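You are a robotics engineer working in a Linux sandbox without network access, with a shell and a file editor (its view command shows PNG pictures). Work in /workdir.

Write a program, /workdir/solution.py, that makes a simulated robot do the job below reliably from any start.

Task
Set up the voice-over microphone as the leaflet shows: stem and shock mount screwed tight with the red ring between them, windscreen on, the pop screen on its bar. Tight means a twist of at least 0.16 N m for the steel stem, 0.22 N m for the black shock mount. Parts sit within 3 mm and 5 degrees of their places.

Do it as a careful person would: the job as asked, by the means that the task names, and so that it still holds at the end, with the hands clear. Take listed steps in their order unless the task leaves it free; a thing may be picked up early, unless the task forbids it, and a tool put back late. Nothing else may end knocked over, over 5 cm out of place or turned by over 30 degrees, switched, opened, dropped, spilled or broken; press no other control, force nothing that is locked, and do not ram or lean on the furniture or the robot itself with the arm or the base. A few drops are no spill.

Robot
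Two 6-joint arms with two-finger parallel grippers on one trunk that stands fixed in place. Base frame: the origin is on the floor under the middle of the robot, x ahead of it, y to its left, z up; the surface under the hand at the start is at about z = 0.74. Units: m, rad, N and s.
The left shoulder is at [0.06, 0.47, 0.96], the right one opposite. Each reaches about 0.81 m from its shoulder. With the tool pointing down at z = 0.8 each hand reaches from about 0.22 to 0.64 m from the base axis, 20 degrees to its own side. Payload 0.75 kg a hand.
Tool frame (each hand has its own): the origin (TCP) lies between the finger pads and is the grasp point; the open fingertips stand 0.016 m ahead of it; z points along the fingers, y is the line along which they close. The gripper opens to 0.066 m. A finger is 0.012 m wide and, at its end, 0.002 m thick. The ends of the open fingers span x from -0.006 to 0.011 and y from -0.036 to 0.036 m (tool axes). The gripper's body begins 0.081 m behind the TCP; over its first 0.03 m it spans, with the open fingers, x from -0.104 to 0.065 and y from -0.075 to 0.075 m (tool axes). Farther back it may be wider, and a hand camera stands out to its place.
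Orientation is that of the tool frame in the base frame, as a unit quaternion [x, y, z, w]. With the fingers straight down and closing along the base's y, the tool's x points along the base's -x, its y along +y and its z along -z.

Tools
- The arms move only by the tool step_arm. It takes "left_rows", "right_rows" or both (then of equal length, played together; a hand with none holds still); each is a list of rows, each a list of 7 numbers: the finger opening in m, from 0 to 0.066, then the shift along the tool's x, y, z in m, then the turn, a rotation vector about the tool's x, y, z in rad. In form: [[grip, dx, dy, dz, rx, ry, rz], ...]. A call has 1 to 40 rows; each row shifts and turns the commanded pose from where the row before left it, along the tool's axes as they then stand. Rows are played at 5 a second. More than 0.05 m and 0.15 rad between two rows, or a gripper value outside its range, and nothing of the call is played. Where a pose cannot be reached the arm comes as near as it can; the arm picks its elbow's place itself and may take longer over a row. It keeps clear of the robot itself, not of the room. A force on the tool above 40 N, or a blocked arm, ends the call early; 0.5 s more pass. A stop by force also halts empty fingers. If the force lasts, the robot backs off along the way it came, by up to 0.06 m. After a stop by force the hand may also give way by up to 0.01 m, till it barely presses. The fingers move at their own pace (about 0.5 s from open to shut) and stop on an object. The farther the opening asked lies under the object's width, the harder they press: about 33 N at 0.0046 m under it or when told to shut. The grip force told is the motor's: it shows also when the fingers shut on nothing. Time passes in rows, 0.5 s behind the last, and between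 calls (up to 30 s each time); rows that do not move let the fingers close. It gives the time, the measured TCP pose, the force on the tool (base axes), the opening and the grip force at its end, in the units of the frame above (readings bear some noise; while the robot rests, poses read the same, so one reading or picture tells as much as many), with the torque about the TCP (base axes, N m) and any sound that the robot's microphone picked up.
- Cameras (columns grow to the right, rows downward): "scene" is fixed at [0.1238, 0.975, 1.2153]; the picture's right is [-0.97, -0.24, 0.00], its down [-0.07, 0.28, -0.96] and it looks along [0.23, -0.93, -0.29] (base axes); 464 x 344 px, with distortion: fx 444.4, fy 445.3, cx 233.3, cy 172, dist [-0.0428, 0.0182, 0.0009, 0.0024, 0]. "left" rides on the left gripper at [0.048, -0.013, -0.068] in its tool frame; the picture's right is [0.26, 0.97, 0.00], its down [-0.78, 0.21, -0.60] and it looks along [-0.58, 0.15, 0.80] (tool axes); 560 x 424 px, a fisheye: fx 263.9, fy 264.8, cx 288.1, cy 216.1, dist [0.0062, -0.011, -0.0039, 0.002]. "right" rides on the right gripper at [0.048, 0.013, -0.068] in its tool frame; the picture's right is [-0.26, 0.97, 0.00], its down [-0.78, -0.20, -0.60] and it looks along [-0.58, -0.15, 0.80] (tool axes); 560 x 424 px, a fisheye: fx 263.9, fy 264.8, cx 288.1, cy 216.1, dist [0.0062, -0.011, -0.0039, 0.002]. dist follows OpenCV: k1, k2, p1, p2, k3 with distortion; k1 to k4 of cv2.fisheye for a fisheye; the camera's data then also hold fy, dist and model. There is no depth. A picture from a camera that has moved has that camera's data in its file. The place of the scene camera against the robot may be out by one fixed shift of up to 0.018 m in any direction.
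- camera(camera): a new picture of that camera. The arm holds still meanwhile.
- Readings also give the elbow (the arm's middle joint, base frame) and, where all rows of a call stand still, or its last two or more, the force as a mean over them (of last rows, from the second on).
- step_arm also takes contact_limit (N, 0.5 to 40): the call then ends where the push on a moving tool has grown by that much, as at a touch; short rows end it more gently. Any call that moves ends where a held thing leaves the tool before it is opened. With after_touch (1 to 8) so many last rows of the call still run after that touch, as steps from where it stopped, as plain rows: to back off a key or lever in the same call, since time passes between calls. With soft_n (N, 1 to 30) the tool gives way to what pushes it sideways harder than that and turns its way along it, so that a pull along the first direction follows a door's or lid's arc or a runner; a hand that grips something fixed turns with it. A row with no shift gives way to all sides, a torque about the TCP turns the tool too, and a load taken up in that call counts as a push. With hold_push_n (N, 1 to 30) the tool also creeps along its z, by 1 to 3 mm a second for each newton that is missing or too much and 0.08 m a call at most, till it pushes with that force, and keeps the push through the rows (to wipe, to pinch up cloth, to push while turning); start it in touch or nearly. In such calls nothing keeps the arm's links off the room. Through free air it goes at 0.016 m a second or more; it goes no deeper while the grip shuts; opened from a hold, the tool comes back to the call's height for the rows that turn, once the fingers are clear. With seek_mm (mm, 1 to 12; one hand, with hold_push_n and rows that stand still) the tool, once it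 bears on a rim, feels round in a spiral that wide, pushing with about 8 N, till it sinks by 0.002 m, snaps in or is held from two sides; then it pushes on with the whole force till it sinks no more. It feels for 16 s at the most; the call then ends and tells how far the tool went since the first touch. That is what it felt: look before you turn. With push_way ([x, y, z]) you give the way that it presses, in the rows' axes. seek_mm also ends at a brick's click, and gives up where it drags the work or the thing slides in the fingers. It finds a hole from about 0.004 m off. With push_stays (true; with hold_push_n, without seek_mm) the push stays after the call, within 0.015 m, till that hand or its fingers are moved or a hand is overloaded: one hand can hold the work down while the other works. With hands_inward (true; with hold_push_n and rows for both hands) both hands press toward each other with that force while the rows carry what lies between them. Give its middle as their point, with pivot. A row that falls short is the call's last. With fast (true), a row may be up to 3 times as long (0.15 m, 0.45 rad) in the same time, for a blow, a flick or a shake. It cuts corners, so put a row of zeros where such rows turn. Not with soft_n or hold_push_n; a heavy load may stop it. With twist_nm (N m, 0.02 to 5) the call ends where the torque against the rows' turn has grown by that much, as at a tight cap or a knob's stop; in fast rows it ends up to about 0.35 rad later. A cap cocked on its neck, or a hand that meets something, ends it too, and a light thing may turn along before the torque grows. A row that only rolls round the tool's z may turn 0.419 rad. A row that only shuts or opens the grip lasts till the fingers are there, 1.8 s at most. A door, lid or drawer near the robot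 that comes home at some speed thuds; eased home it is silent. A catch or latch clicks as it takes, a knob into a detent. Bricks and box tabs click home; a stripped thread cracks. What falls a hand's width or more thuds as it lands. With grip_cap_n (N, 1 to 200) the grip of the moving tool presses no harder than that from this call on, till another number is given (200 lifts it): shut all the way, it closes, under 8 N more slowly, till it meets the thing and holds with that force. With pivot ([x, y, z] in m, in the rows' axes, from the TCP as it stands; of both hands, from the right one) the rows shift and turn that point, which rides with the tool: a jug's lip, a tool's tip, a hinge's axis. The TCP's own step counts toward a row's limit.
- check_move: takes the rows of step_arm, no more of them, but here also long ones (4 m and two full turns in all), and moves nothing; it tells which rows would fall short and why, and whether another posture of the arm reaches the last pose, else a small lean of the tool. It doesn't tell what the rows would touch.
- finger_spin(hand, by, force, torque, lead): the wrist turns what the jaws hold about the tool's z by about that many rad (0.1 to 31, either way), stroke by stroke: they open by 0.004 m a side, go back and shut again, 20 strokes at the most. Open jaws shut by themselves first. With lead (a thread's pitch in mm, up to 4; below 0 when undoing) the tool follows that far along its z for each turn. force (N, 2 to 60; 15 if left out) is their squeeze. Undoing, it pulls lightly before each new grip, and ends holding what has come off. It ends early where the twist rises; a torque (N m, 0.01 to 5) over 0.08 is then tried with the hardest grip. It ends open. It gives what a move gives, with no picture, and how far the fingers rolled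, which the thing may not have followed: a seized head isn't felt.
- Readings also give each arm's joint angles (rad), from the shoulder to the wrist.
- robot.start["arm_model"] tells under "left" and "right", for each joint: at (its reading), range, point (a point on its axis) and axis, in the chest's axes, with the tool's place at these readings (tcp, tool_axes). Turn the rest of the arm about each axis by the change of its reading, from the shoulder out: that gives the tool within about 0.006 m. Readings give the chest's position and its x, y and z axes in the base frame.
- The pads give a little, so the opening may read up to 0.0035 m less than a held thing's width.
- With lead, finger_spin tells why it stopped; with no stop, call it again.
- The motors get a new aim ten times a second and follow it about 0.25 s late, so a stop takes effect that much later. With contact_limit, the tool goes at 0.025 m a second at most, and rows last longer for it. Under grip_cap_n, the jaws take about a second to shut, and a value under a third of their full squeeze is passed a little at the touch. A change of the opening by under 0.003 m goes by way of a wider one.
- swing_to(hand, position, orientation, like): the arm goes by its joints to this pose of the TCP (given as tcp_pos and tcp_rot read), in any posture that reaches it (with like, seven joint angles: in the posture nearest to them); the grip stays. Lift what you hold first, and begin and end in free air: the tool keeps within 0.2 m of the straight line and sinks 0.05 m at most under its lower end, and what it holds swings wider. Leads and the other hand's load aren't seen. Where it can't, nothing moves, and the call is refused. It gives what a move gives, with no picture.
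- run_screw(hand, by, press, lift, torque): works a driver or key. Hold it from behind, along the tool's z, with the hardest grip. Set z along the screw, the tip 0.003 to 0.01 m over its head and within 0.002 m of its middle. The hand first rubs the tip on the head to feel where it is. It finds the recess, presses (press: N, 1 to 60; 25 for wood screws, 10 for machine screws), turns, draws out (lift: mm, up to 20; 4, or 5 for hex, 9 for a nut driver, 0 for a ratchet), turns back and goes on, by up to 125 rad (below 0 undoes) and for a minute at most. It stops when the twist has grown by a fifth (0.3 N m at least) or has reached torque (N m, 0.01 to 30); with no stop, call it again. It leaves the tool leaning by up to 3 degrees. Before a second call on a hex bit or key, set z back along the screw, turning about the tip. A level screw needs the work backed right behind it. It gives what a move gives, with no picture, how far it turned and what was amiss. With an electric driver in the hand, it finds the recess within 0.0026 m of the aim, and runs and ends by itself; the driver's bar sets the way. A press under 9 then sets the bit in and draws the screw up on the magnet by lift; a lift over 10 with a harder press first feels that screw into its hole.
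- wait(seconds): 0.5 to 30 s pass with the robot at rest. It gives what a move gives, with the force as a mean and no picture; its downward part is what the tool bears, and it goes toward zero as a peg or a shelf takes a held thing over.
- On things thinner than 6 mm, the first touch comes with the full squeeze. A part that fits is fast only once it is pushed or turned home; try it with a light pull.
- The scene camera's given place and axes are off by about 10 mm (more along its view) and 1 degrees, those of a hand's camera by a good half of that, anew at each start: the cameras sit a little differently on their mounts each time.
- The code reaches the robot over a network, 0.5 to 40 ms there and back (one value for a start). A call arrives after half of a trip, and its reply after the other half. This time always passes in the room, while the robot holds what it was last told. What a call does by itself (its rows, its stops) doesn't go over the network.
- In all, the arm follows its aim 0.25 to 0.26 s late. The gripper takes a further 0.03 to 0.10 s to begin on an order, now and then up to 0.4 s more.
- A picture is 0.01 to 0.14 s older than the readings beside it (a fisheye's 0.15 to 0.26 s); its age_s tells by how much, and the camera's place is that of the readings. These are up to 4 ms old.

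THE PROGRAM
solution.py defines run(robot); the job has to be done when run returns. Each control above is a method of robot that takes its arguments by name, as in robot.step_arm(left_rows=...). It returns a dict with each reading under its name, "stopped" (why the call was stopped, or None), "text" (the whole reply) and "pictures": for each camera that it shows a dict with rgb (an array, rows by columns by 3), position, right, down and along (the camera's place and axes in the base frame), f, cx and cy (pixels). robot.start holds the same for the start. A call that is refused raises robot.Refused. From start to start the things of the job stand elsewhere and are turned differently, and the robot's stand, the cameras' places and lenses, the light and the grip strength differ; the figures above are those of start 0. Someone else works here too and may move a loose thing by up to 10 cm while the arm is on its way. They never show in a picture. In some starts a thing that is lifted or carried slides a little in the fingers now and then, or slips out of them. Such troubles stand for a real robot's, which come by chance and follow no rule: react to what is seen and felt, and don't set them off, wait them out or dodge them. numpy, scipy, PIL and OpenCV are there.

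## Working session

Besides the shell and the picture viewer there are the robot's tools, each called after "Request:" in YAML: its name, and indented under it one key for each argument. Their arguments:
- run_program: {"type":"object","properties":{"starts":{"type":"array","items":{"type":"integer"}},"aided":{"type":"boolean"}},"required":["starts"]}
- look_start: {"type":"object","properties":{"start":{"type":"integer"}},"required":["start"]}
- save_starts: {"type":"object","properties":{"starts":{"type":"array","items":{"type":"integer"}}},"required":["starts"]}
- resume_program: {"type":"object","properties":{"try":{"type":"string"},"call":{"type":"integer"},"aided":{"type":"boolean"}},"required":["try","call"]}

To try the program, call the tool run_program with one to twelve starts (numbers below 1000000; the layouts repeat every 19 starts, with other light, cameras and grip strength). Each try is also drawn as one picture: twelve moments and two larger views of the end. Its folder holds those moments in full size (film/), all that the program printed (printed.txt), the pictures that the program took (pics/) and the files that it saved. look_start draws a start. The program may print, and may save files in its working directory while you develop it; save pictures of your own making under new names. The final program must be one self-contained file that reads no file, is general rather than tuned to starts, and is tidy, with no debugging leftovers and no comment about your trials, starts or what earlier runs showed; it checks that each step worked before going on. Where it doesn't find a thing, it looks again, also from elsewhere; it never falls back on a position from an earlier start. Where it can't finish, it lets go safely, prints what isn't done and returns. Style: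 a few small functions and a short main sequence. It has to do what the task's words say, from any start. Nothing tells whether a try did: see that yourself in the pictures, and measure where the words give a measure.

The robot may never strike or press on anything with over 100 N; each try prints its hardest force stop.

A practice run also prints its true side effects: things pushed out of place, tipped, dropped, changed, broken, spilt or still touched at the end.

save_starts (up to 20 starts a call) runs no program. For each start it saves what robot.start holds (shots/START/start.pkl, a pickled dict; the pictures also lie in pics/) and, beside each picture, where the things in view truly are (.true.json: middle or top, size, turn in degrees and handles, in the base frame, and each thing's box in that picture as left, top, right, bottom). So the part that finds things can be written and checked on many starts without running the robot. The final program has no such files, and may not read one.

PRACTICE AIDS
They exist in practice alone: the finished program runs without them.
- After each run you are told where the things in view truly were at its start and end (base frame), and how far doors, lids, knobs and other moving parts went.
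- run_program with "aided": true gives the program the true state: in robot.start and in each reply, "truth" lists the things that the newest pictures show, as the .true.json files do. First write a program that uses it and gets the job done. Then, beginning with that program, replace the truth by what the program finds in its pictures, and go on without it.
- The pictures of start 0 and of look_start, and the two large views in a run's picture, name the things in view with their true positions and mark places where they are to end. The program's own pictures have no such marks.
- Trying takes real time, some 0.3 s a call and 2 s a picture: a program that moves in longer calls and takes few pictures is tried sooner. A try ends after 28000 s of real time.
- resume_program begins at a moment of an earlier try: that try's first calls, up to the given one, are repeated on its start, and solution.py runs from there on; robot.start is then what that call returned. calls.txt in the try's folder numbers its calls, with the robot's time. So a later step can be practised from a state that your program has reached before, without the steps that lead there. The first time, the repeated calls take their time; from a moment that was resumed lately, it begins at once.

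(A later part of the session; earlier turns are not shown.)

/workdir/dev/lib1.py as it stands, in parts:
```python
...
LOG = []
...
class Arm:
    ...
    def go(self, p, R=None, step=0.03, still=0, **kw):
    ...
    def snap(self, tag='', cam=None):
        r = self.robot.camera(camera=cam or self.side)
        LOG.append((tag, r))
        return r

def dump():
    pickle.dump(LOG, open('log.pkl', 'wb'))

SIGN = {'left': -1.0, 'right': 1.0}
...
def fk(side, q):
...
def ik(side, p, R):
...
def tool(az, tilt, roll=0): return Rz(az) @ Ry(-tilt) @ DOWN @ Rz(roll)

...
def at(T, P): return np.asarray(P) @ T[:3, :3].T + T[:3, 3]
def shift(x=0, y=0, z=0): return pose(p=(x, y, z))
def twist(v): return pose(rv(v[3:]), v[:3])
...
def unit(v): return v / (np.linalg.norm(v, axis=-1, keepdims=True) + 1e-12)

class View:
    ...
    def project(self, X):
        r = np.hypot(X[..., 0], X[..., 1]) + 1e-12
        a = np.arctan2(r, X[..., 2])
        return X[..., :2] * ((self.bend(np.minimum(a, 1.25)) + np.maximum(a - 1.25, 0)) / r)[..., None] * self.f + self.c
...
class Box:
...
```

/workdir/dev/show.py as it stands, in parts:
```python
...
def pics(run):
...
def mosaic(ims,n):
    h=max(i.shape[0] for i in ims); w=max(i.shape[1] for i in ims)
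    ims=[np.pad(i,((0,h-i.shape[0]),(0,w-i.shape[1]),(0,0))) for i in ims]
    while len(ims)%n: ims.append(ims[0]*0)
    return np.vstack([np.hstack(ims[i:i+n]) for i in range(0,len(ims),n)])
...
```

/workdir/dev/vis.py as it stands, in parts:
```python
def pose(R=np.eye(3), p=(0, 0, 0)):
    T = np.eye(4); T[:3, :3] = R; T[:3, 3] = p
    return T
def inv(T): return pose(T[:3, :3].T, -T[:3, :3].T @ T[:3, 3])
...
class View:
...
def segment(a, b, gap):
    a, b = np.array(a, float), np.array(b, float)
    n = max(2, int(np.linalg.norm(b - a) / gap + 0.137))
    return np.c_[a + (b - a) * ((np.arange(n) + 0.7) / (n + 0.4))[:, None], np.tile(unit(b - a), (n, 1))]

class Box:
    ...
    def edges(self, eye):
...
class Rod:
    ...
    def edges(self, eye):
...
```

View /workdir/pics/v.png

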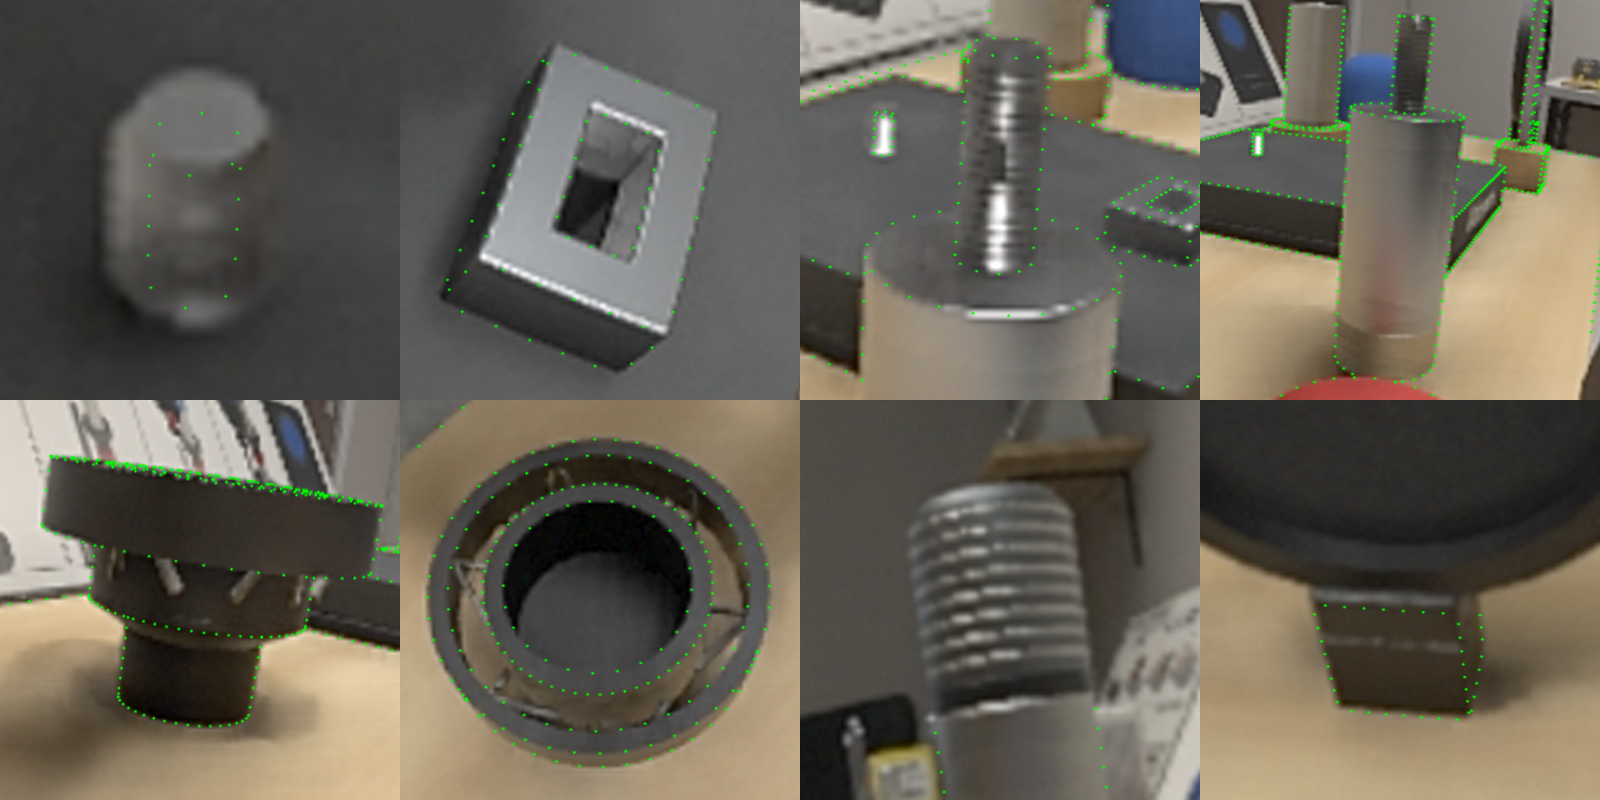

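```bash
cd /workdir
python3 - <<'EOF'
import sys; sys.path.insert(0,'dev')
from lib1 import *
for s in range(6):
    d=pickle.load(open(f'shots/{s}/start.pkl','rb'))
    for side in SIGN:
        v=View(d['pictures'][side]); T=pose(Rot.from_quat(d[side+'_tcp_rot']).as_matrix(),d[side+'_tcp_pos'])
        X=inv(T)@v.told; print(s,side,(X[:3,3]*1e3).round(1),X[:3,2].round(3),X[:3,0].round(3),v.f,v.c,v.k)
EOF
cat dev/lib1.py - > solution.py <<'EOF'

def run(robot):
    L, R = Arm(robot, 'left'), Arm(robot, 'right')
    B = np.array([t for t in robot.start['truth'] if t['name'] == 'microphone foot'][0]['centre'][:2] + [0.749])
    R.go([0.42, -0.25, 1.08], tool(0, 40))
    L.go([0.42, 0.25, 1.08], tool(0, 40))
    for A in (L, R):
        for w in (0.066, 0.045, 0.025, 0.004):
            A.grip = w
            r = A.go(A.cp, still=5); LOG.append(('go', r)); A.snap('fing')
    dump()
    # robot's stand
    for tilt, az in ((0, 60), (30, 90), (30, 45), (30, 0), (50, 45)):
        T = tool(az, tilt); p0 = np.array([0.45, -0.2, 0.79])
        rows = [[0.066, *map(float, R.cR.T @ (p0 - R.cp)), *map(float, Rot.from_matrix(R.cR.T @ T).as_rotvec())]] + [[0.066, *map(float, T.T @ [-0.01, 0, 0]), 0, 0, 0]] * 30
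        r = robot.check_move(right_rows=rows); print(tilt, az, r['text'][:420], [k for k in r if k != 'text'][:8])
    # friction
    L.go(B + [-0.0, 0.06, 0.16], tool(-50, 30), still=2)
    p0 = L.cp.copy(); T0 = L.cR; q0 = ik('left', p0, T0)
    for k in [0, 1, 2, 3, 4, 5, 6, 5, 4, 3, 2, 1, 0, -1, -2, -3, -2, -1, 0, 1, 2, 2, 2]:
        q = q0 + k * 0.005 * np.array([1, 1, 0, 1, 1, 1, 1]); p, T = fk('left', q)
        r = robot.step_arm(left_rows=L.rows(p, T)); L.cp, L.cR = p, T
        print(k * 5, ((np.array(r['left_joint angles']) - q0) * 1e3).round(0), r['left_force'], r['left_wrist_torque'])
    L.grip = 0
    L.go(B + [-0.0, 0.08, 0.1], tool(-70, 15), still=2)
    L.go(B + [-0.0, 0.08, 0.026], still=2)
    L.snap()
    for y in (0.06, 0.05, 0.045, 0.04, 0.035, 0.03, 0.025):
        r = L.go(B + [0, y, 0.026], step=0.002)
        if r['stopped']: print(r['text']); break
    L.snap()
EOF
```

```text
0 left [ 47.8 -13.2 -67.7] [-0.576  0.151  0.803] [0.255 0.967 0.001] [263.9 264.8] [288.1 216.1] [ 0.0062 -0.011  -0.0039  0.002 ]
0 right [ 47.5  11.9 -68.5] [-0.576 -0.156  0.802] [-0.257  0.966  0.003] [263.9 264.8] [288.1 216.1] [ 0.0062 -0.011  -0.0039  0.002 ]
1 left [ 47.2 -13.  -67.8] [-0.576  0.153  0.803] [ 0.256  0.967 -0.001] [263.9 264.8] [288.1 216.1] [ 0.0062 -0.011  -0.0039  0.002 ]
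1 right [ 47.6  12.5 -68.1] [-0.576 -0.154  0.803] [-0.256  0.967  0.001] [263.9 264.8] [288.1 216.1] [ 0.0062 -0.011  -0.0039  0.002 ]
2 left [ 47.9 -11.9 -67.2] [-0.576  0.153  0.803] [0.257 0.967 0.   ] [263.9 264.8] [288.1 216.1] [ 0.0062 -0.011  -0.0039  0.002 ]
2 right [ 48.5  12.6 -68.7] [-0.578 -0.154  0.801] [-0.256  0.967  0.   ] [263.9 264.8] [288.1 216.1] [ 0.0062 -0.011  -0.0039  0.002 ]
3 left [ 46.8 -12.1 -67.7] [-0.578  0.154  0.802] [0.257 0.966 0.   ] [263.9 264.8] [288.1 216.1] [ 0.0062 -0.011  -0.0039  0.002 ]
3 right [ 47.3  13.1 -68.6] [-0.578 -0.152  0.802] [-0.256  0.967 -0.001] [263.9 264.8] [288.1 216.1] [ 0.0062 -0.011  -0.0039  0.002 ]
4 left [ 47.3 -11.8 -67.5] [-0.576  0.152  0.803] [0.256 0.967 0.001] [263.9 264.8] [288.1 216.1] [ 0.0062 -0.011  -0.0039  0.002 ]
4 right [ 48.   13.3 -68.6] [-0.576 -0.154  0.803] [-0.256  0.967  0.001] [263.9 264.8] [288.1 216.1] [ 0.0062 -0.011  -0.0039  0.002 ]
5 left [ 47.3 -13.3 -67.4] [-0.576  0.154  0.803] [ 0.255  0.967 -0.002] [263.9 264.8] [288.1 216.1] [ 0.0062 -0.011  -0.0039  0.002 ]
5 right [ 46.9  12.5 -68.5] [-0.575 -0.155  0.804] [-0.258  0.966  0.001] [263.9 264.8] [288.1 216.1] [ 0.0062 -0.011  -0.0039  0.002 ]
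```

Request:
run_program:
  starts: [1]
  aided: true

```text
start 1: the program ran to its end; ended at 48 s after 54 calls; force stops 1, the hardest at 40 N; side effects: mic foot is still touched; picture: runs/005_start1/film.png
truly, at the start (base frame, m): red damper ring middle [0.282, 0.179, 0.755], turned 94.0 degrees; silver microphone middle [0.425, -0.095, 0.814], turned -90.0 degrees; blue windscreen middle [0.415, -0.175, 0.778], turned -90.0 degrees; flat steel bar middle [0.295, -0.09, 0.824], turned -90.0 degrees; round pop screen middle [0.305, -0.165, 0.806], turned -90.0 degrees; steel stem middle [0.295, 0.13, 0.789], turned -90.0 degrees; black shock mount middle [0.41, 0.17, 0.77], turned -90.0 degrees; microphone leaflet middle [0.605, -0.043, 0.873], turned -89.0 degrees; microphone foot middle [0.365, 0.02, 0.764], turned -90.0 degrees; microphone parts board middle [0.365, 0.02, 0.755], turned -90.0 degrees
truly, at the end (base frame, m): red damper ring middle [0.282, 0.179, 0.755], turned 94.0 degrees; silver microphone middle [0.425, -0.095, 0.814], turned -90.0 degrees; blue windscreen middle [0.415, -0.175, 0.778], turned -90.0 degrees; flat steel bar middle [0.295, -0.09, 0.824], turned -90.0 degrees; round pop screen middle [0.305, -0.165, 0.806], turned -90.0 degrees; steel stem middle [0.295, 0.13, 0.789], turned -90.0 degrees; black shock mount middle [0.41, 0.17, 0.77], turned -90.0 degrees; microphone foot middle [0.365, 0.02, 0.764], turned -90.0 degrees; microphone parts board middle [0.365, 0.02, 0.755], turned -90.0 degrees; microphone leaflet middle [0.605, -0.043, 0.873], turned -89.0 degrees
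 -4.0] [0.21, 0.11, -0.02]
-5 [ -5.  15.   0.  -3.  11.   2. -17.] [1.6, -2.8, -4.7] [0.15, 0.18, 0.09]
-10 [-10.  12.   0.  -7.  11.   2. -24.] [1.1, -2.9, -4.9] [0.18, 0.18, 0.01]
-15 [-14.   5.   0. -12.   4.  -3. -26.] [1.8, -2.1, -4.9] [-0.01, 0.09, 0.07]
-10 [-12.   5.   0. -14.  -0.  -1. -21.] [2.9, -2.1, -3.5] [-0.19, -0.15, -0.03]
-5 [ -8.   5.   0. -10.  -0.  -1. -17.] [4.4, -5.3, -0.1] [0.11, 0.0, -0.03]
0 [ -3.   5.   0.  -5.   9.   4. -14.] [2.9, -3.1, -0.5] [-0.13, -0.07, -0.01]
5 [ 2.  5.  0. -1. 11. 11. -5.] [1.1, -1.4, 1.0] [-0.14, -0.18, -0.07]
10 [ 6.  5.  0.  6. 18. 11. -3.] [0.5, -0.5, 3.5] [0.05, -0.12, -0.08]
10 [ 6.  5.  0.  6. 21. 11. -3.] [-0.1, 0.7, 2.4] [-0.08, -0.22, -0.07]
10 [ 6.  5.  0.  6. 21. 11. -3.] [-1.1, 0.5, 1.7] [-0.08, -0.18, -0.01]
left go [0.365 0.1   0.849] err mm [-2.   0.   0.8] deg [-0.2  0.1 -0.1] F [-4.5  6.1  1.5] w 0.0001 None t 41.3 []
left go [0.365 0.1   0.775] err mm [ 0.6 -3.2  5.7] deg [-0.5 -0.3 -0.2] F [ 0.2 -0.3  3.7] w 0.0001 None t 42.8 []
left go [0.365 0.08  0.775] err mm [0.6 3.7 3.1] deg [0.  0.3 0.1] F [-7.1  9.5  4. ] w 0.0001 None t 45.6 []
left go [0.365 0.07  0.775] err mm [ 0.7 13.   3.4] deg [ 1.2  0.8 -0.3] F [-15.   25.2  18.2] w 0.0001 None t 47.2 []
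left go [0.365 0.065 0.775] err mm [ 4.7 18.4  3.8] deg [1.7 0.8 0.1] F [ 0.4 -0.5 -0.4] w 0.0001 stopped in row 3 (left hand): the force on the tool passed its limit at 40 N (the readings are from after the stop); the commanded pose is now the measured one t 48.2 []
time_s: 48.2
left_tcp_pos: [0.3697, 0.0834, 0.7788]
left_tcp_rot: [0.569, 0.814, -0.067, 0.093]
left_force: [0.4, -0.5, -0.4]
left_wrist_torque: [-0.16, -0.18, 0.0]
left_width: 0.0001
left_grasp_force: 0.0
left_joint angles: [0.862, 0.627, 0.0, 1.649, 0.138, 0.654, -0.459]
left_elbow: [0.2057, 0.2985, 1.1678]
right_tcp_pos: [0.4195, -0.2511, 1.0776]
right_tcp_rot: [0.001, 0.94, 0.0, 0.341]
right_force: [-0.2, 1.3, 0.6]
right_wrist_torque: [-0.14, 0.17, -0.15]
right_width: 0.004
right_grasp_force: 0.0
right_joint angles: [0.757, -0.129, 0.0, 1.813, -0.555, 0.988, 0.956]
right_elbow: [0.0762, -0.4562, 1.2659]
left joints allow a turn about the tool's z of: [2.618, -3.491]
chest position: [-0.0002, -0.0, 0.9601]
chest axes: [[1.0, -0.0001, 0.0], [0.0001, 1.0, 0.0], [0.0, 0.0, 1.0]]
stops so far: 1, the hardest at 40 N
stopped in row 3 (left hand): the force on the tool passed its limit at 40 N (the readings are from after the stop); the commanded pose is now the measured one
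```

```bash
cd /workdir; sed -n 11,60p runs/005_start1/printed.txt | cut -c1-430 | head -34; python3 dev/show.py 5 "[0,2,3,4,6,7]" 3 1
```

```text
0 60 right hand would fall short: row 26, 27, 28, 29, 30, 31 (row 26: the arm would meet the robot's body; short by 0.01 m and 0.0 rad; no clear posture reaches the last pose from here) ['stopped', 'right hand would fall short', 'truth', 'pictures']
30 90 right hand would fall short: row 26, 27, 28, 29, 30, 31 (row 26: the arm would meet the robot's body; short by 0.004 m and 0.0 rad; no clear posture reaches the last pose from here) ['stopped', 'right hand would fall short', 'truth', 'pictures']
30 45 right hand would fall short: row 12, 13, 14, 15, 16, 17, 18, 19, 20, 21, 22, 23, 24, 25, 26, 27, 28, 29, 30, 31 (row 12: the arm can't take that pose from this posture; short by 0.008 m and 0.0 rad; no clear posture reaches the last pose from here) ['stopped', 'right hand would fall short', 'truth', 'pictures']
30 0 right hand would fall short: row 19, 20, 21, 22, 23, 24, 25, 26, 27, 28, 29, 30, 31 (row 19: the arm would meet the robot's body; short by 0.004 m and 0.0 rad; no clear posture reaches the last pose from here) ['stopped', 'right hand would fall short', 'truth', 'pictures']
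50 45 right hand would fall short: row 1, 2, 3, 4, 5, 6, 7, 8, 9, 10, 11, 14, 15, 16, 17, 18, 19, 20, 21, 22, 23, 24, 25, 26, 27, 28, 29, 30, 31 (row 1: the arm can't take that pose from this posture; short by 0.106 m and 0.279 rad; no clear posture reaches the last pose from here) ['stopped', 'right hand would fall short', 'truth', 'pictures']
left go [0.365 0.08  0.909] err mm [-0.3  2.3  1.1] deg [0.1 0.3 0.2] F [-4.9  5.5  1.7] w 0.0042 None t 22.3 []
0 [-3. -4.  0.  2.  6.  9. -5.] [-4.8, 6.4, 0.8] [0.22, 0.09, -0.03]
5 [ 0.  1.  0.  2.  9. 11.  2.] [-3.9, 5.3, 1.0] [-0.18, -0.18, -0.07]
10 [7. 1. 0. 9. 9. 9. 7.] [0.8, 0.1, 2.4] [0.18, 0.01, -0.02]
15 [11.  6.  0. 13. 23.  9.  7.] [-0.4, 0.5, 1.3] [-0.13, -0.18, -0.07]
20 [16. 13.  0. 13. 25. 23. 11.] [0.5, 0.7, 1.7] [-0.16, -0.21, -0.11]
25 [23. 17.  0. 20. 27. 27. 18.] [0.2, 0.9, 1.7] [-0.25, -0.08, 0.01]
30 [28. 24.  0. 23. 34. 32. 21.] [-0.9, 0.6, 1.1] [-0.16, -0.2, -0.07]
25 [28. 24.  0. 23. 34. 34. 21.] [-0.9, 1.3, 0.4] [-0.12, 0.02, 0.08]
20 [21. 24.  0. 23. 28. 27. 14.] [0.9, -1.5, -1.7] [0.23, 0.06, -0.01]
15 [18. 24.  0. 20. 23. 23.  9.] [0.6, 0.2, -3.0] [0.11, 0.21, 0.06]
10 [11. 24.  0. 13. 23. 21. -2.] [-0.7, -0.3, -4.5] [0.14, 0.03, -0.03]
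5 [ 7. 24.  0.  7. 23. 14. -5.] [0.7, -2.0, -5.0] [0.03, 0.14, 0.05]
0 [ 0. 22.  0. -3. 11.  9. -9.] [2.7, -5.0, -4.0] [0.21, 0.11, -0.02]
-5 [ -5.  15.   0.  -3.  11.   2. -17.] [1.6, -2.8, -4.7] [0.15, 0.18, 0.09]
-10 [-10.  12.   0.  -7.  11.   2. -24.] [1.1, -2.9, -4.9] [0.18, 0.18, 0.01]
-15 [-14.   5.   0. -12.   4.  -3. -26.] [1.8, -2.1, -4.9] [-0.01, 0.09, 0.07]
-10 [-12.   5.   0. -14.  -0.  -1. -21.] [2.9, -2.1, -3.5] [-0.19, -0.15, -0.03]
-5 [ -8.   5.   0. -10.  -0.  -1. -17.] [4.4, -5.3, -0.1] [0.11, 0.0, -0.03]
0 [ -3.   5.   0.  -5.   9.   4. -14.] [2.9, -3.1, -0.5] [-0.13, -0.07, -0.01]
5 [ 2.  5.  0. -1. 11. 11. -5.] [1.1, -1.4, 1.0] [-0.14, -0.18, -0.07]
10 [ 6.  5.  0.  6. 18. 11. -3.] [0.5, -0.5, 3.5] [0.05, -0.12, -0.08]
10 [ 6.  5.  0.  6. 21. 11. -3.] [-0.1, 0.7, 2.4] [-0.08, -0.22, -0.07]
10 [ 6.  5.  0.  6. 21. 11. -3.] [-1.1, 0.5, 1.7] [-0.08, -0.18, -0.01]
left go [0.365 0.1   0.849] err mm [-2.   0.   0.8] deg [-0.2  0.1 -0.1] F [-4.5  6.1  1.5] w 0.0001 None t 41.3 []
left go [0.365 0.1   0.775] err mm [ 0.6 -3.2  5.7] deg [-0.5 -0.3 -0.2] F [ 0.2 -0.3  3.7] w 0.0001 None t 42.8 []
left go [0.365 0.08  0.775] err mm [0.6 3.7 3.1] deg [0.  0.3 0.1] F [-7.1  9.5  4. ] w 0.0001 None t 45.6 []
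left go [0.365 0.07  0.775] err mm [ 0.7 13.   3.4] deg [ 1.2  0.8 -0.3] F [-15.   25.2  18.2] w 0.0001 None t 47.2 []
left go [0.365 0.065 0.775] err mm [ 4.7 18.4  3.8] deg [1.7 0.8 0.1] F [ 0.4 -0.5 -0.4] w 0.0001 stopped in row 3 (left hand): the force on the tool passed its limit at 40 N (the readings are from after the stop); the commanded pose is now the measured one t 48.2 []
```

View /workdir/pics/v.png

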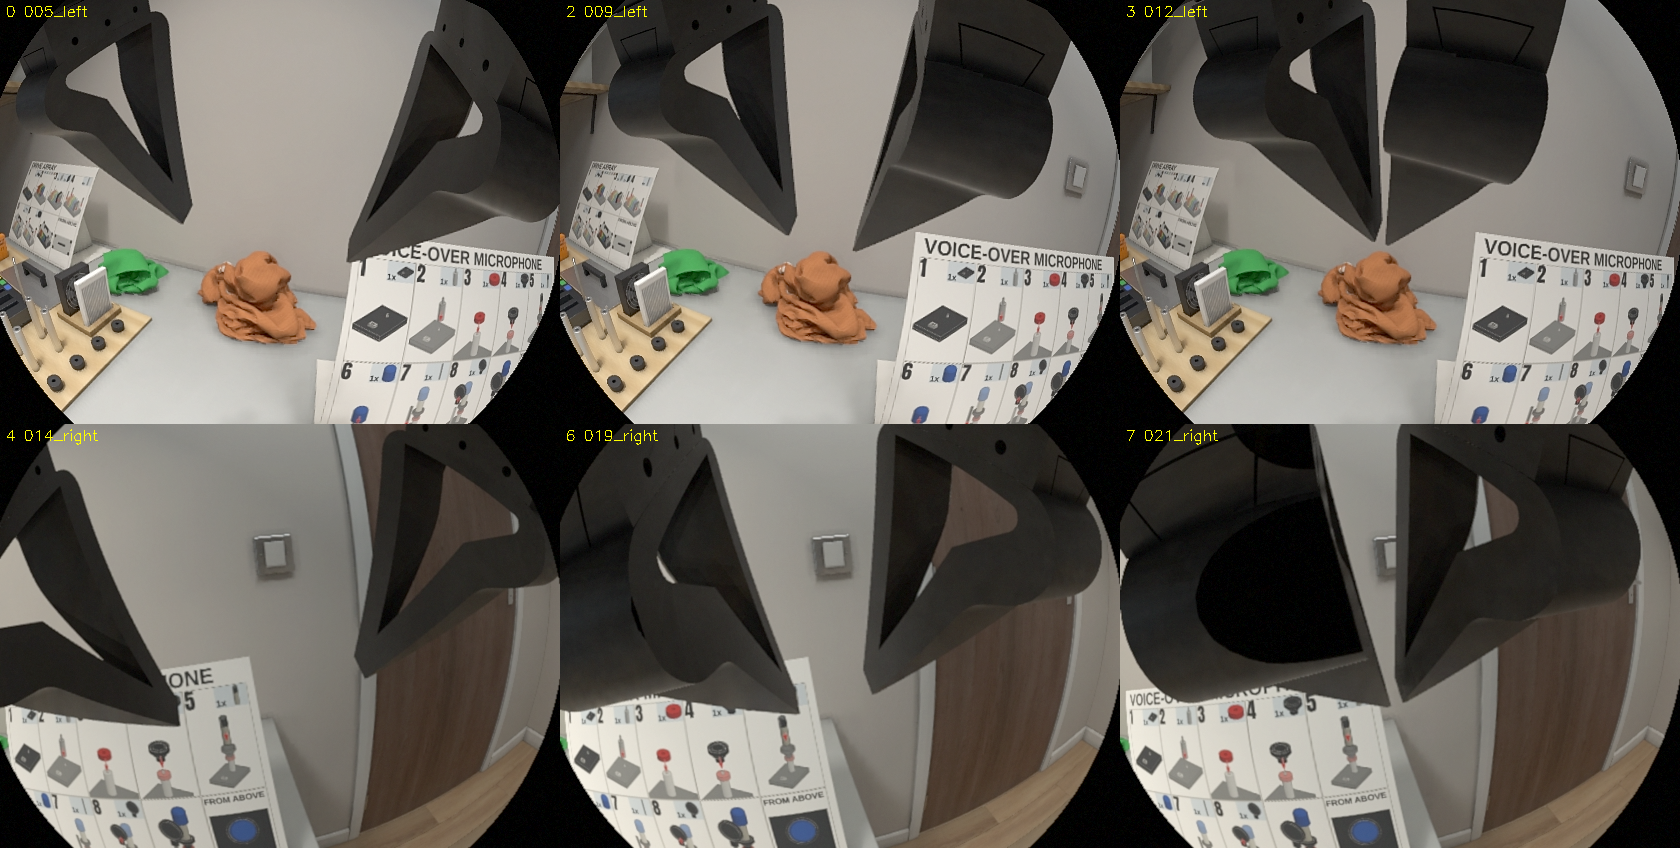

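```bash
cd /workdir/dev; cat > fing1.py <<'EOF'
from lib1 import *
from show import *
from scipy.optimize import least_squares
P=pics(5); W=[.066,.045,.025,.004]*2
# picks in the flipped mosaic: (pic, finger sign (+1 = image left), name, x, y)
K=[(0,1,'A',184,222),(0,1,'B',192,206),(0,1,'C',168,28),(0,1,'D',161,180),(0,1,'E',150,22),(0,1,'H1',107,23),(0,1,'H2',75,41),(0,1,'N',72,136),(0,1,'W',108,99),
(0,-1,'A',348,262),(0,-1,'B',350,243),(0,-1,'C',419,44),(0,-1,'D',368,220),(0,-1,'E',431,43),(0,-1,'H2',485,65),(0,-1,'H1',461,42),(0,-1,'W',436,166),
(2,1,'A',790,234),(2,1,'B',797,217),(2,1,'C',783,25),(2,1,'D',773,190),(2,1,'E',768,20),(2,1,'H1',731,18),(2,1,'H2',699,34),(2,1,'N',668,136),(2,1,'W',727,99),(2,-1,'A',853,250),(2,-1,'N',972,195),
(3,1,'A',1376,241),(3,1,'B',1381,223),(3,1,'N',1259,137),(3,-1,'A',1386,244),(3,-1,'N',1490,182),
(4,1,'A',179,725),(4,1,'B',177,699),(4,1,'C',80,487),(4,1,'D',153,685),(4,1,'E',60,487),(4,1,'H1',38,470),(4,-1,'A',365,677),(4,-1,'B',355,657),(4,-1,'C',385,445),(4,-1,'D',380,631),(4,-1,'E',406,444),(4,-1,'H1',463,445),(4,-1,'H2',507,471),
(6,1,'A',799,714),(6,1,'D',783,678),(6,1,'E',710,452),(6,1,'H2',647,467),(6,-1,'A',872,693),(6,-1,'B',864,670),(6,-1,'D',881,648),(6,-1,'E',895,437),(6,-1,'H2',1000,447),(6,-1,'N',1021,596),(7,-1,'A',1402,702),(7,-1,'N',1540,597),(7,1,'A',1390,706)]
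names=sorted({k[2] for k in K}); v=View(P[0][2])
def nominal(side):
    s=SIGN[side]; z=unit(np.array([-.5765,-.1535*s,.8025])); x=unit(np.array([-.256*s,.9667,0])); x=unit(x-z*(x@z)); return pose(np.c_[x,np.cross(z,x),z],[.0475,.0125*s,-.068])
def res(x):
    C={'left':nominal('left')@twist(x[:6]),'right':nominal('right')@twist(x[6:12])}; Q=dict(zip(names,x[12:].reshape(-1,3))); r=[]
    for i,s,n,u,w in K:
        q=Q[n]*[1,s,1]+[0,s*W[i]/2,0]
        r+=list(v.project(at(inv(C[P[i][1]]),q))-[559-u%560,423-w%424])
    return np.r_[r,x[:12]/([.003]*3+[.006]*3+[.003]*3+[.006]*3)]
if __name__=='__main__':
    o=least_squares(res,np.zeros(12+3*len(names)),loss='soft_l1',x_scale=.001)
    print(np.abs(o.fun).round(1)); print((o.x[:12]*1e3).round(1)); print(dict(zip(names,(o.x[12:].reshape(-1,3)*1e3).round(1).tolist())))
EOF
python3 fing1.py
```

```text
[ 0.8  0.9  0.5  0.3  0.   1.5  8.4  0.6  0.6  1.6  1.7  0.4  0.5  1.
  0.6  0.8  0.1  0.8  1.   0.   0.1  1.3  0.2  3.6  0.6  0.8  0.4  1.4
  1.1  1.1  2.2  0.3  0.4 22.3  1.1  0.8  0.5  0.4  0.2  2.9  7.8  0.1
  0.3  3.3  0.7  8.1  4.8  7.6  3.3  3.   0.2  1.   0.   0.3  5.   2.
  1.3  0.3  0.2  0.7  0.3  5.1  0.4  0.1  0.7  0.2  0.3  1.2  0.5  0.6
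  0.1  0.3  2.9  0.8  0.4  0.9 27.9 24.5  0.2  0.7  0.4  0.4  0.1  2.7
  2.2  1.3  1.1  0.1  0.7  0.3  0.6  0.1  0.1  2.3  0.3  7.2  0.2  1.2
  0.8  0.2  0.2  0.3  0.1  0.9  0.   0.   0.3  2.2  0.   0.3  4.5  3.2
  0.4  0.7  4.4  2.9  0.   1.6  1.1  2.   2.6  0.1  3.2  0.   0.4  1.4
  1.8  0.1  0.6  0.5]
[-3.3 -5.9 -7.7  0.8 19.2  0.2 -1.3  4.3  5.5 -0.9  3.7  3.3]
{'A': [11.0, 0.1, 16.2], 'B': [1.5, 0.5, 17.2], 'C': [-20.5, 5.8, -51.7], 'D': [6.9, 1.2, -5.4], 'E': [-12.8, 6.5, -55.5], 'H1': [3.7, 6.7, -61.8], 'H2': [14.7, 8.1, -61.6], 'N': [18.3, 25.3, -33.4], 'W': [13.0, 6.0, -42.8]}
```

```bash
cd /workdir/dev; cat > arm1.py <<'EOF'
from lib1 import *
from show import *
from scipy.optimize import least_squares
np.set_printoptions(linewidth=200,suppress=True)
P=pics(4); Cs=pickle.load(open('survey2.pkl','rb')); B=shift(.365,.02,.749)
d=pickle.load(open('../shots/1/start.pkl','rb'))
for side in SIGN:
    X=inv(pose(Rot.from_quat(d[side+'_tcp_rot']).as_matrix(),d[side+'_tcp_pos']))@View(d['pictures'][side]).told
    al=[i for i in range(len(P)) if P[i][1]==side]
    q={i:ik(side,(View(P[i][2]).told@inv(X))[:3,3],(View(P[i][2]).told@inv(X))[:3,:3]) for i in al}
    use=[i for i in al if i not in (14,16,17,18)]
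    def res(x):
        r=[]
        for i in use:
            C=pose(*fk(side,q[i]+np.insert(x[:6],2,0))[::-1])@X@twist(x[6:12]); M=B@Cs[i]
            r.append(np.r_[(M[:3,3]-C[:3,3])*1e3,np.degrees(Rot.from_matrix(M[:3,:3]@C[:3,:3].T).as_rotvec())*4])
        return np.r_[np.ravel(r),x/([.03]*6+[.005]*3+[.01]*3)]
    o=least_squares(res,np.zeros(12),x_scale=.01)
    print(side,np.degrees(o.x[:6]).round(2),(o.x[6:]*1e3).round(1))
    for i,r in zip(use,o.fun[:-12].reshape(-1,6)): print(i,(r/[1,1,1,4,4,4]).round(2),np.sign(q[i]-q.get(i-1,q[i]))[[0,1,3,4,5,6]])
EOF
python3 arm1.py
```

```text
left [ 0.86  0.21 -0.14 -2.35 -0.09 -0.77] [-3.2 -3.6 -6.6  2.4 10.6 10.5]
0 [-0.57 -0.02 -0.26  0.02 -0.13  0.02] [0. 0. 0. 0. 0. 0.]
1 [ 0.12 -0.05 -0.52  0.07 -0.13  0.04] [ 1.  1.  1.  1. -1. -1.]
2 [ 0.02 -0.57 -0.28  0.02 -0.04  0.02] [-1.  1.  1.  1. -1. -1.]
3 [-0.11 -0.29 -0.16  0.05  0.05  0.07] [-1. -1.  1. -1.  1.  1.]
4 [ 0.4  -0.42  0.17  0.13  0.09 -0.01] [-1.  1.  1.  1.  1. -1.]
5 [-0.61  0.08 -0.03  0.01 -0.13 -0.1 ] [-1. -1. -1. -1.  1.  1.]
6 [-0.15 -0.22  0.72  0.11  0.04  0.12] [ 1.  1. -1. -1.  1.  1.]
7 [-0.09  0.45  0.7   0.04  0.01  0.07] [-1. -1.  1.  1. -1. -1.]
8 [ 0.1   0.03  0.65  0.01 -0.03  0.02] [-1. -1.  1.  1.  1. -1.]
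9 [ 0.51  0.16  0.63  0.02 -0.01 -0.05] [-1.  1.  1.  1.  1. -1.]
10 [-0.72  0.04  0.78  0.04  0.05  0.07] [ 1. -1. -1. -1.  1.  1.]
11 [ 0.44  0.31 -0.19 -0.07  0.1  -0.02] [ 1.  1. -1. -1.  1.  1.]
12 [ 0.58  0.16 -0.63 -0.06 -0.01 -0.04] [-1. -1.  1.  1. -1. -1.]
13 [ 0.35  0.54 -0.63 -0.11  0.08 -0.09] [ 1. -1. -1. -1.  1.  1.]
15 [-0.72 -0.78 -0.44  0.06 -0.18 -0.05] [ 1. -1. -1.  1.  1. -1.]
right [ 0.8   0.21 -0.54 -2.31  0.59 -1.14] [ 0.6  6.5  8.1  3.9  2.5 -1. ]
19 [ 0.34  0.27  0.33 -0.11 -0.02  0.05] [ 1. -1.  1.  1.  1. -1.]
20 [ 0.59 -0.21  0.16 -0.02  0.06  0.09] [-1. -1.  1.  1. -1. -1.]
21 [-0.03 -0.27 -0.28 -0.06 -0.08  0.03] [-1.  1.  1.  1. -1. -1.]
22 [-0.36  0.7   0.75 -0.13 -0.05  0.08] [ 1. -1. -1. -1.  1.  1.]
23 [ 0.    0.17  0.35 -0.17  0.04  0.16] [-1.  1.  1.  1. -1. -1.]
24 [-0.32  0.29 -0.96  0.52  0.39 -0.79] [ 1. -1. -1. -1. -1.  1.]
25 [ 0.02 -0.33 -0.47 -0.09  0.04  0.09] [ 1.  1. -1. -1.  1.  1.]
26 [ 0.08 -0.16 -0.59 -0.05 -0.07  0.04] [ 1.  1. -1.  1.  1.  1.]
27 [-0.15 -0.27 -0.54 -0.   -0.1   0.19] [-1. -1. -1.  1.  1. -1.]
28 [-0.02 -0.3   0.29 -0.04 -0.02  0.02] [-1.  1. -1.  1.  1. -1.]
29 [ 0.1   0.44  0.64  0.02 -0.06  0.09] [ 1.  1. -1. -1.  1.  1.]
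30 [ 0.27  0.33  0.16 -0.02 -0.08  0.04] [-1.  1.  1.  1. -1.  1.]
```

```bash
cd /workdir/dev
cat > fing2.py <<'EOF'
from fing1 import *
o=least_squares(res,np.zeros(12+3*len(names)),loss='soft_l1',x_scale=.001)
C={'left':nominal('left')@twist(o.x[:6]),'right':nominal('right')@twist(o.x[6:12])}
# space carving of each finger
g=np.stack(np.meshgrid(np.arange(-.04,.045,.001),np.arange(-.004,.05,.001),np.arange(-.08,.022,.002),indexing='ij'),-1).reshape(-1,3)
for s in (1,-1):
    keep=np.ones(len(g),bool)
    for i in range(8):
        m=(P[i][2]['rgb'].max(2)>75).astype(np.uint8); m=cv2.morphologyEx(m,cv2.MORPH_OPEN,np.ones((5,5))); n,l,st,_=cv2.connectedComponentsWithStats(m); m=np.isin(l,[k for k in range(1,n) if st[k,4]>12000])
        px=v.project(at(inv(C[P[i][1]]),g*[1,s,1]+[0,s*W[i]/2,0])).round().astype(int); ok=(px[:,0]>=0)&(px[:,0]<560)&(px[:,1]>=0)&(px[:,1]<424)
        keep[ok]&=~m[px[ok,1],px[ok,0]]
    for z in (16,10,0,-10,-20,-30,-40,-50,-60,-70):
        q=g[keep&(abs(g[:,2]-z/1e3)<1e-4)]*1e3
        if len(q): print(s,z,'x',q[:,0].min().round(),q[:,0].max().round(),'y',q[:,1].min().round(),q[:,1].max().round())
ims=[]
for s,side in ((0,'left'),(4,'right'),(10,'right'),(2,'left'),(18,'left'),(9,'right')):
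    d=pickle.load(open(f'../shots/{s}/start.pkl','rb')); p=d['pictures']['scene']; T=pose(Rot.from_quat(d[side+'_tcp_rot']).as_matrix(),d[side+'_tcp_pos'])
    def pr(X):
        X=at(inv(View(p).told)@T,X); return X[...,:2]/X[...,2:]*p['f']+[p['cx'],p['cy']]
    c=pr(np.array([0,0,-.09])); r=np.linalg.norm(pr(np.array([0,0,.05]))-c); sc=200/r
    im=cv2.warpAffine(gam(p['rgb'][:,:,::-1],.5),np.array([[sc,0,200-sc*c[0]],[0,sc,200-sc*c[1]]]),(400,400),flags=cv2.INTER_CUBIC)
    for e in Box(-.0195,0,.169,.15,-.111,-.081).edges(0)+[segment([0,0,.016],[0,0,-.2],.01)]:
        for u in (pr(e[:,:3])-c)*sc+200: cv2.circle(im,tuple(u.astype(int)),1,(0,255,0),-1)
    ims.append(im)
cv2.imwrite('../pics/v.png',mosaic(ims,3))
EOF
python3 fing2.py
```

```text
1 16 x -40.0 11.0 y 1.0 50.0
1 10 x -40.0 13.0 y 1.0 50.0
1 0 x -40.0 16.0 y 2.0 50.0
1 -10 x -40.0 18.0 y -1.0 50.0
1 -20 x -40.0 22.0 y -1.0 50.0
1 -30 x -40.0 42.0 y -1.0 50.0
1 -40 x -40.0 44.0 y -2.0 50.0
1 -50 x -40.0 44.0 y -1.0 50.0
1 -60 x -40.0 44.0 y -4.0 50.0
1 -70 x -40.0 44.0 y -4.0 50.0
-1 16 x -40.0 10.0 y 0.0 50.0
-1 10 x -40.0 13.0 y 1.0 50.0
-1 0 x -40.0 15.0 y 1.0 50.0
-1 -10 x -40.0 18.0 y 2.0 50.0
-1 -20 x -40.0 23.0 y 3.0 50.0
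-1 -30 x -40.0 30.0 y 4.0 50.0
-1 -40 x -40.0 44.0 y 4.0 50.0
-1 -50 x -40.0 44.0 y 5.0 50.0
-1 -60 x -40.0 44.0 y -3.0 50.0
-1 -70 x -40.0 44.0 y -4.0 50.0
```

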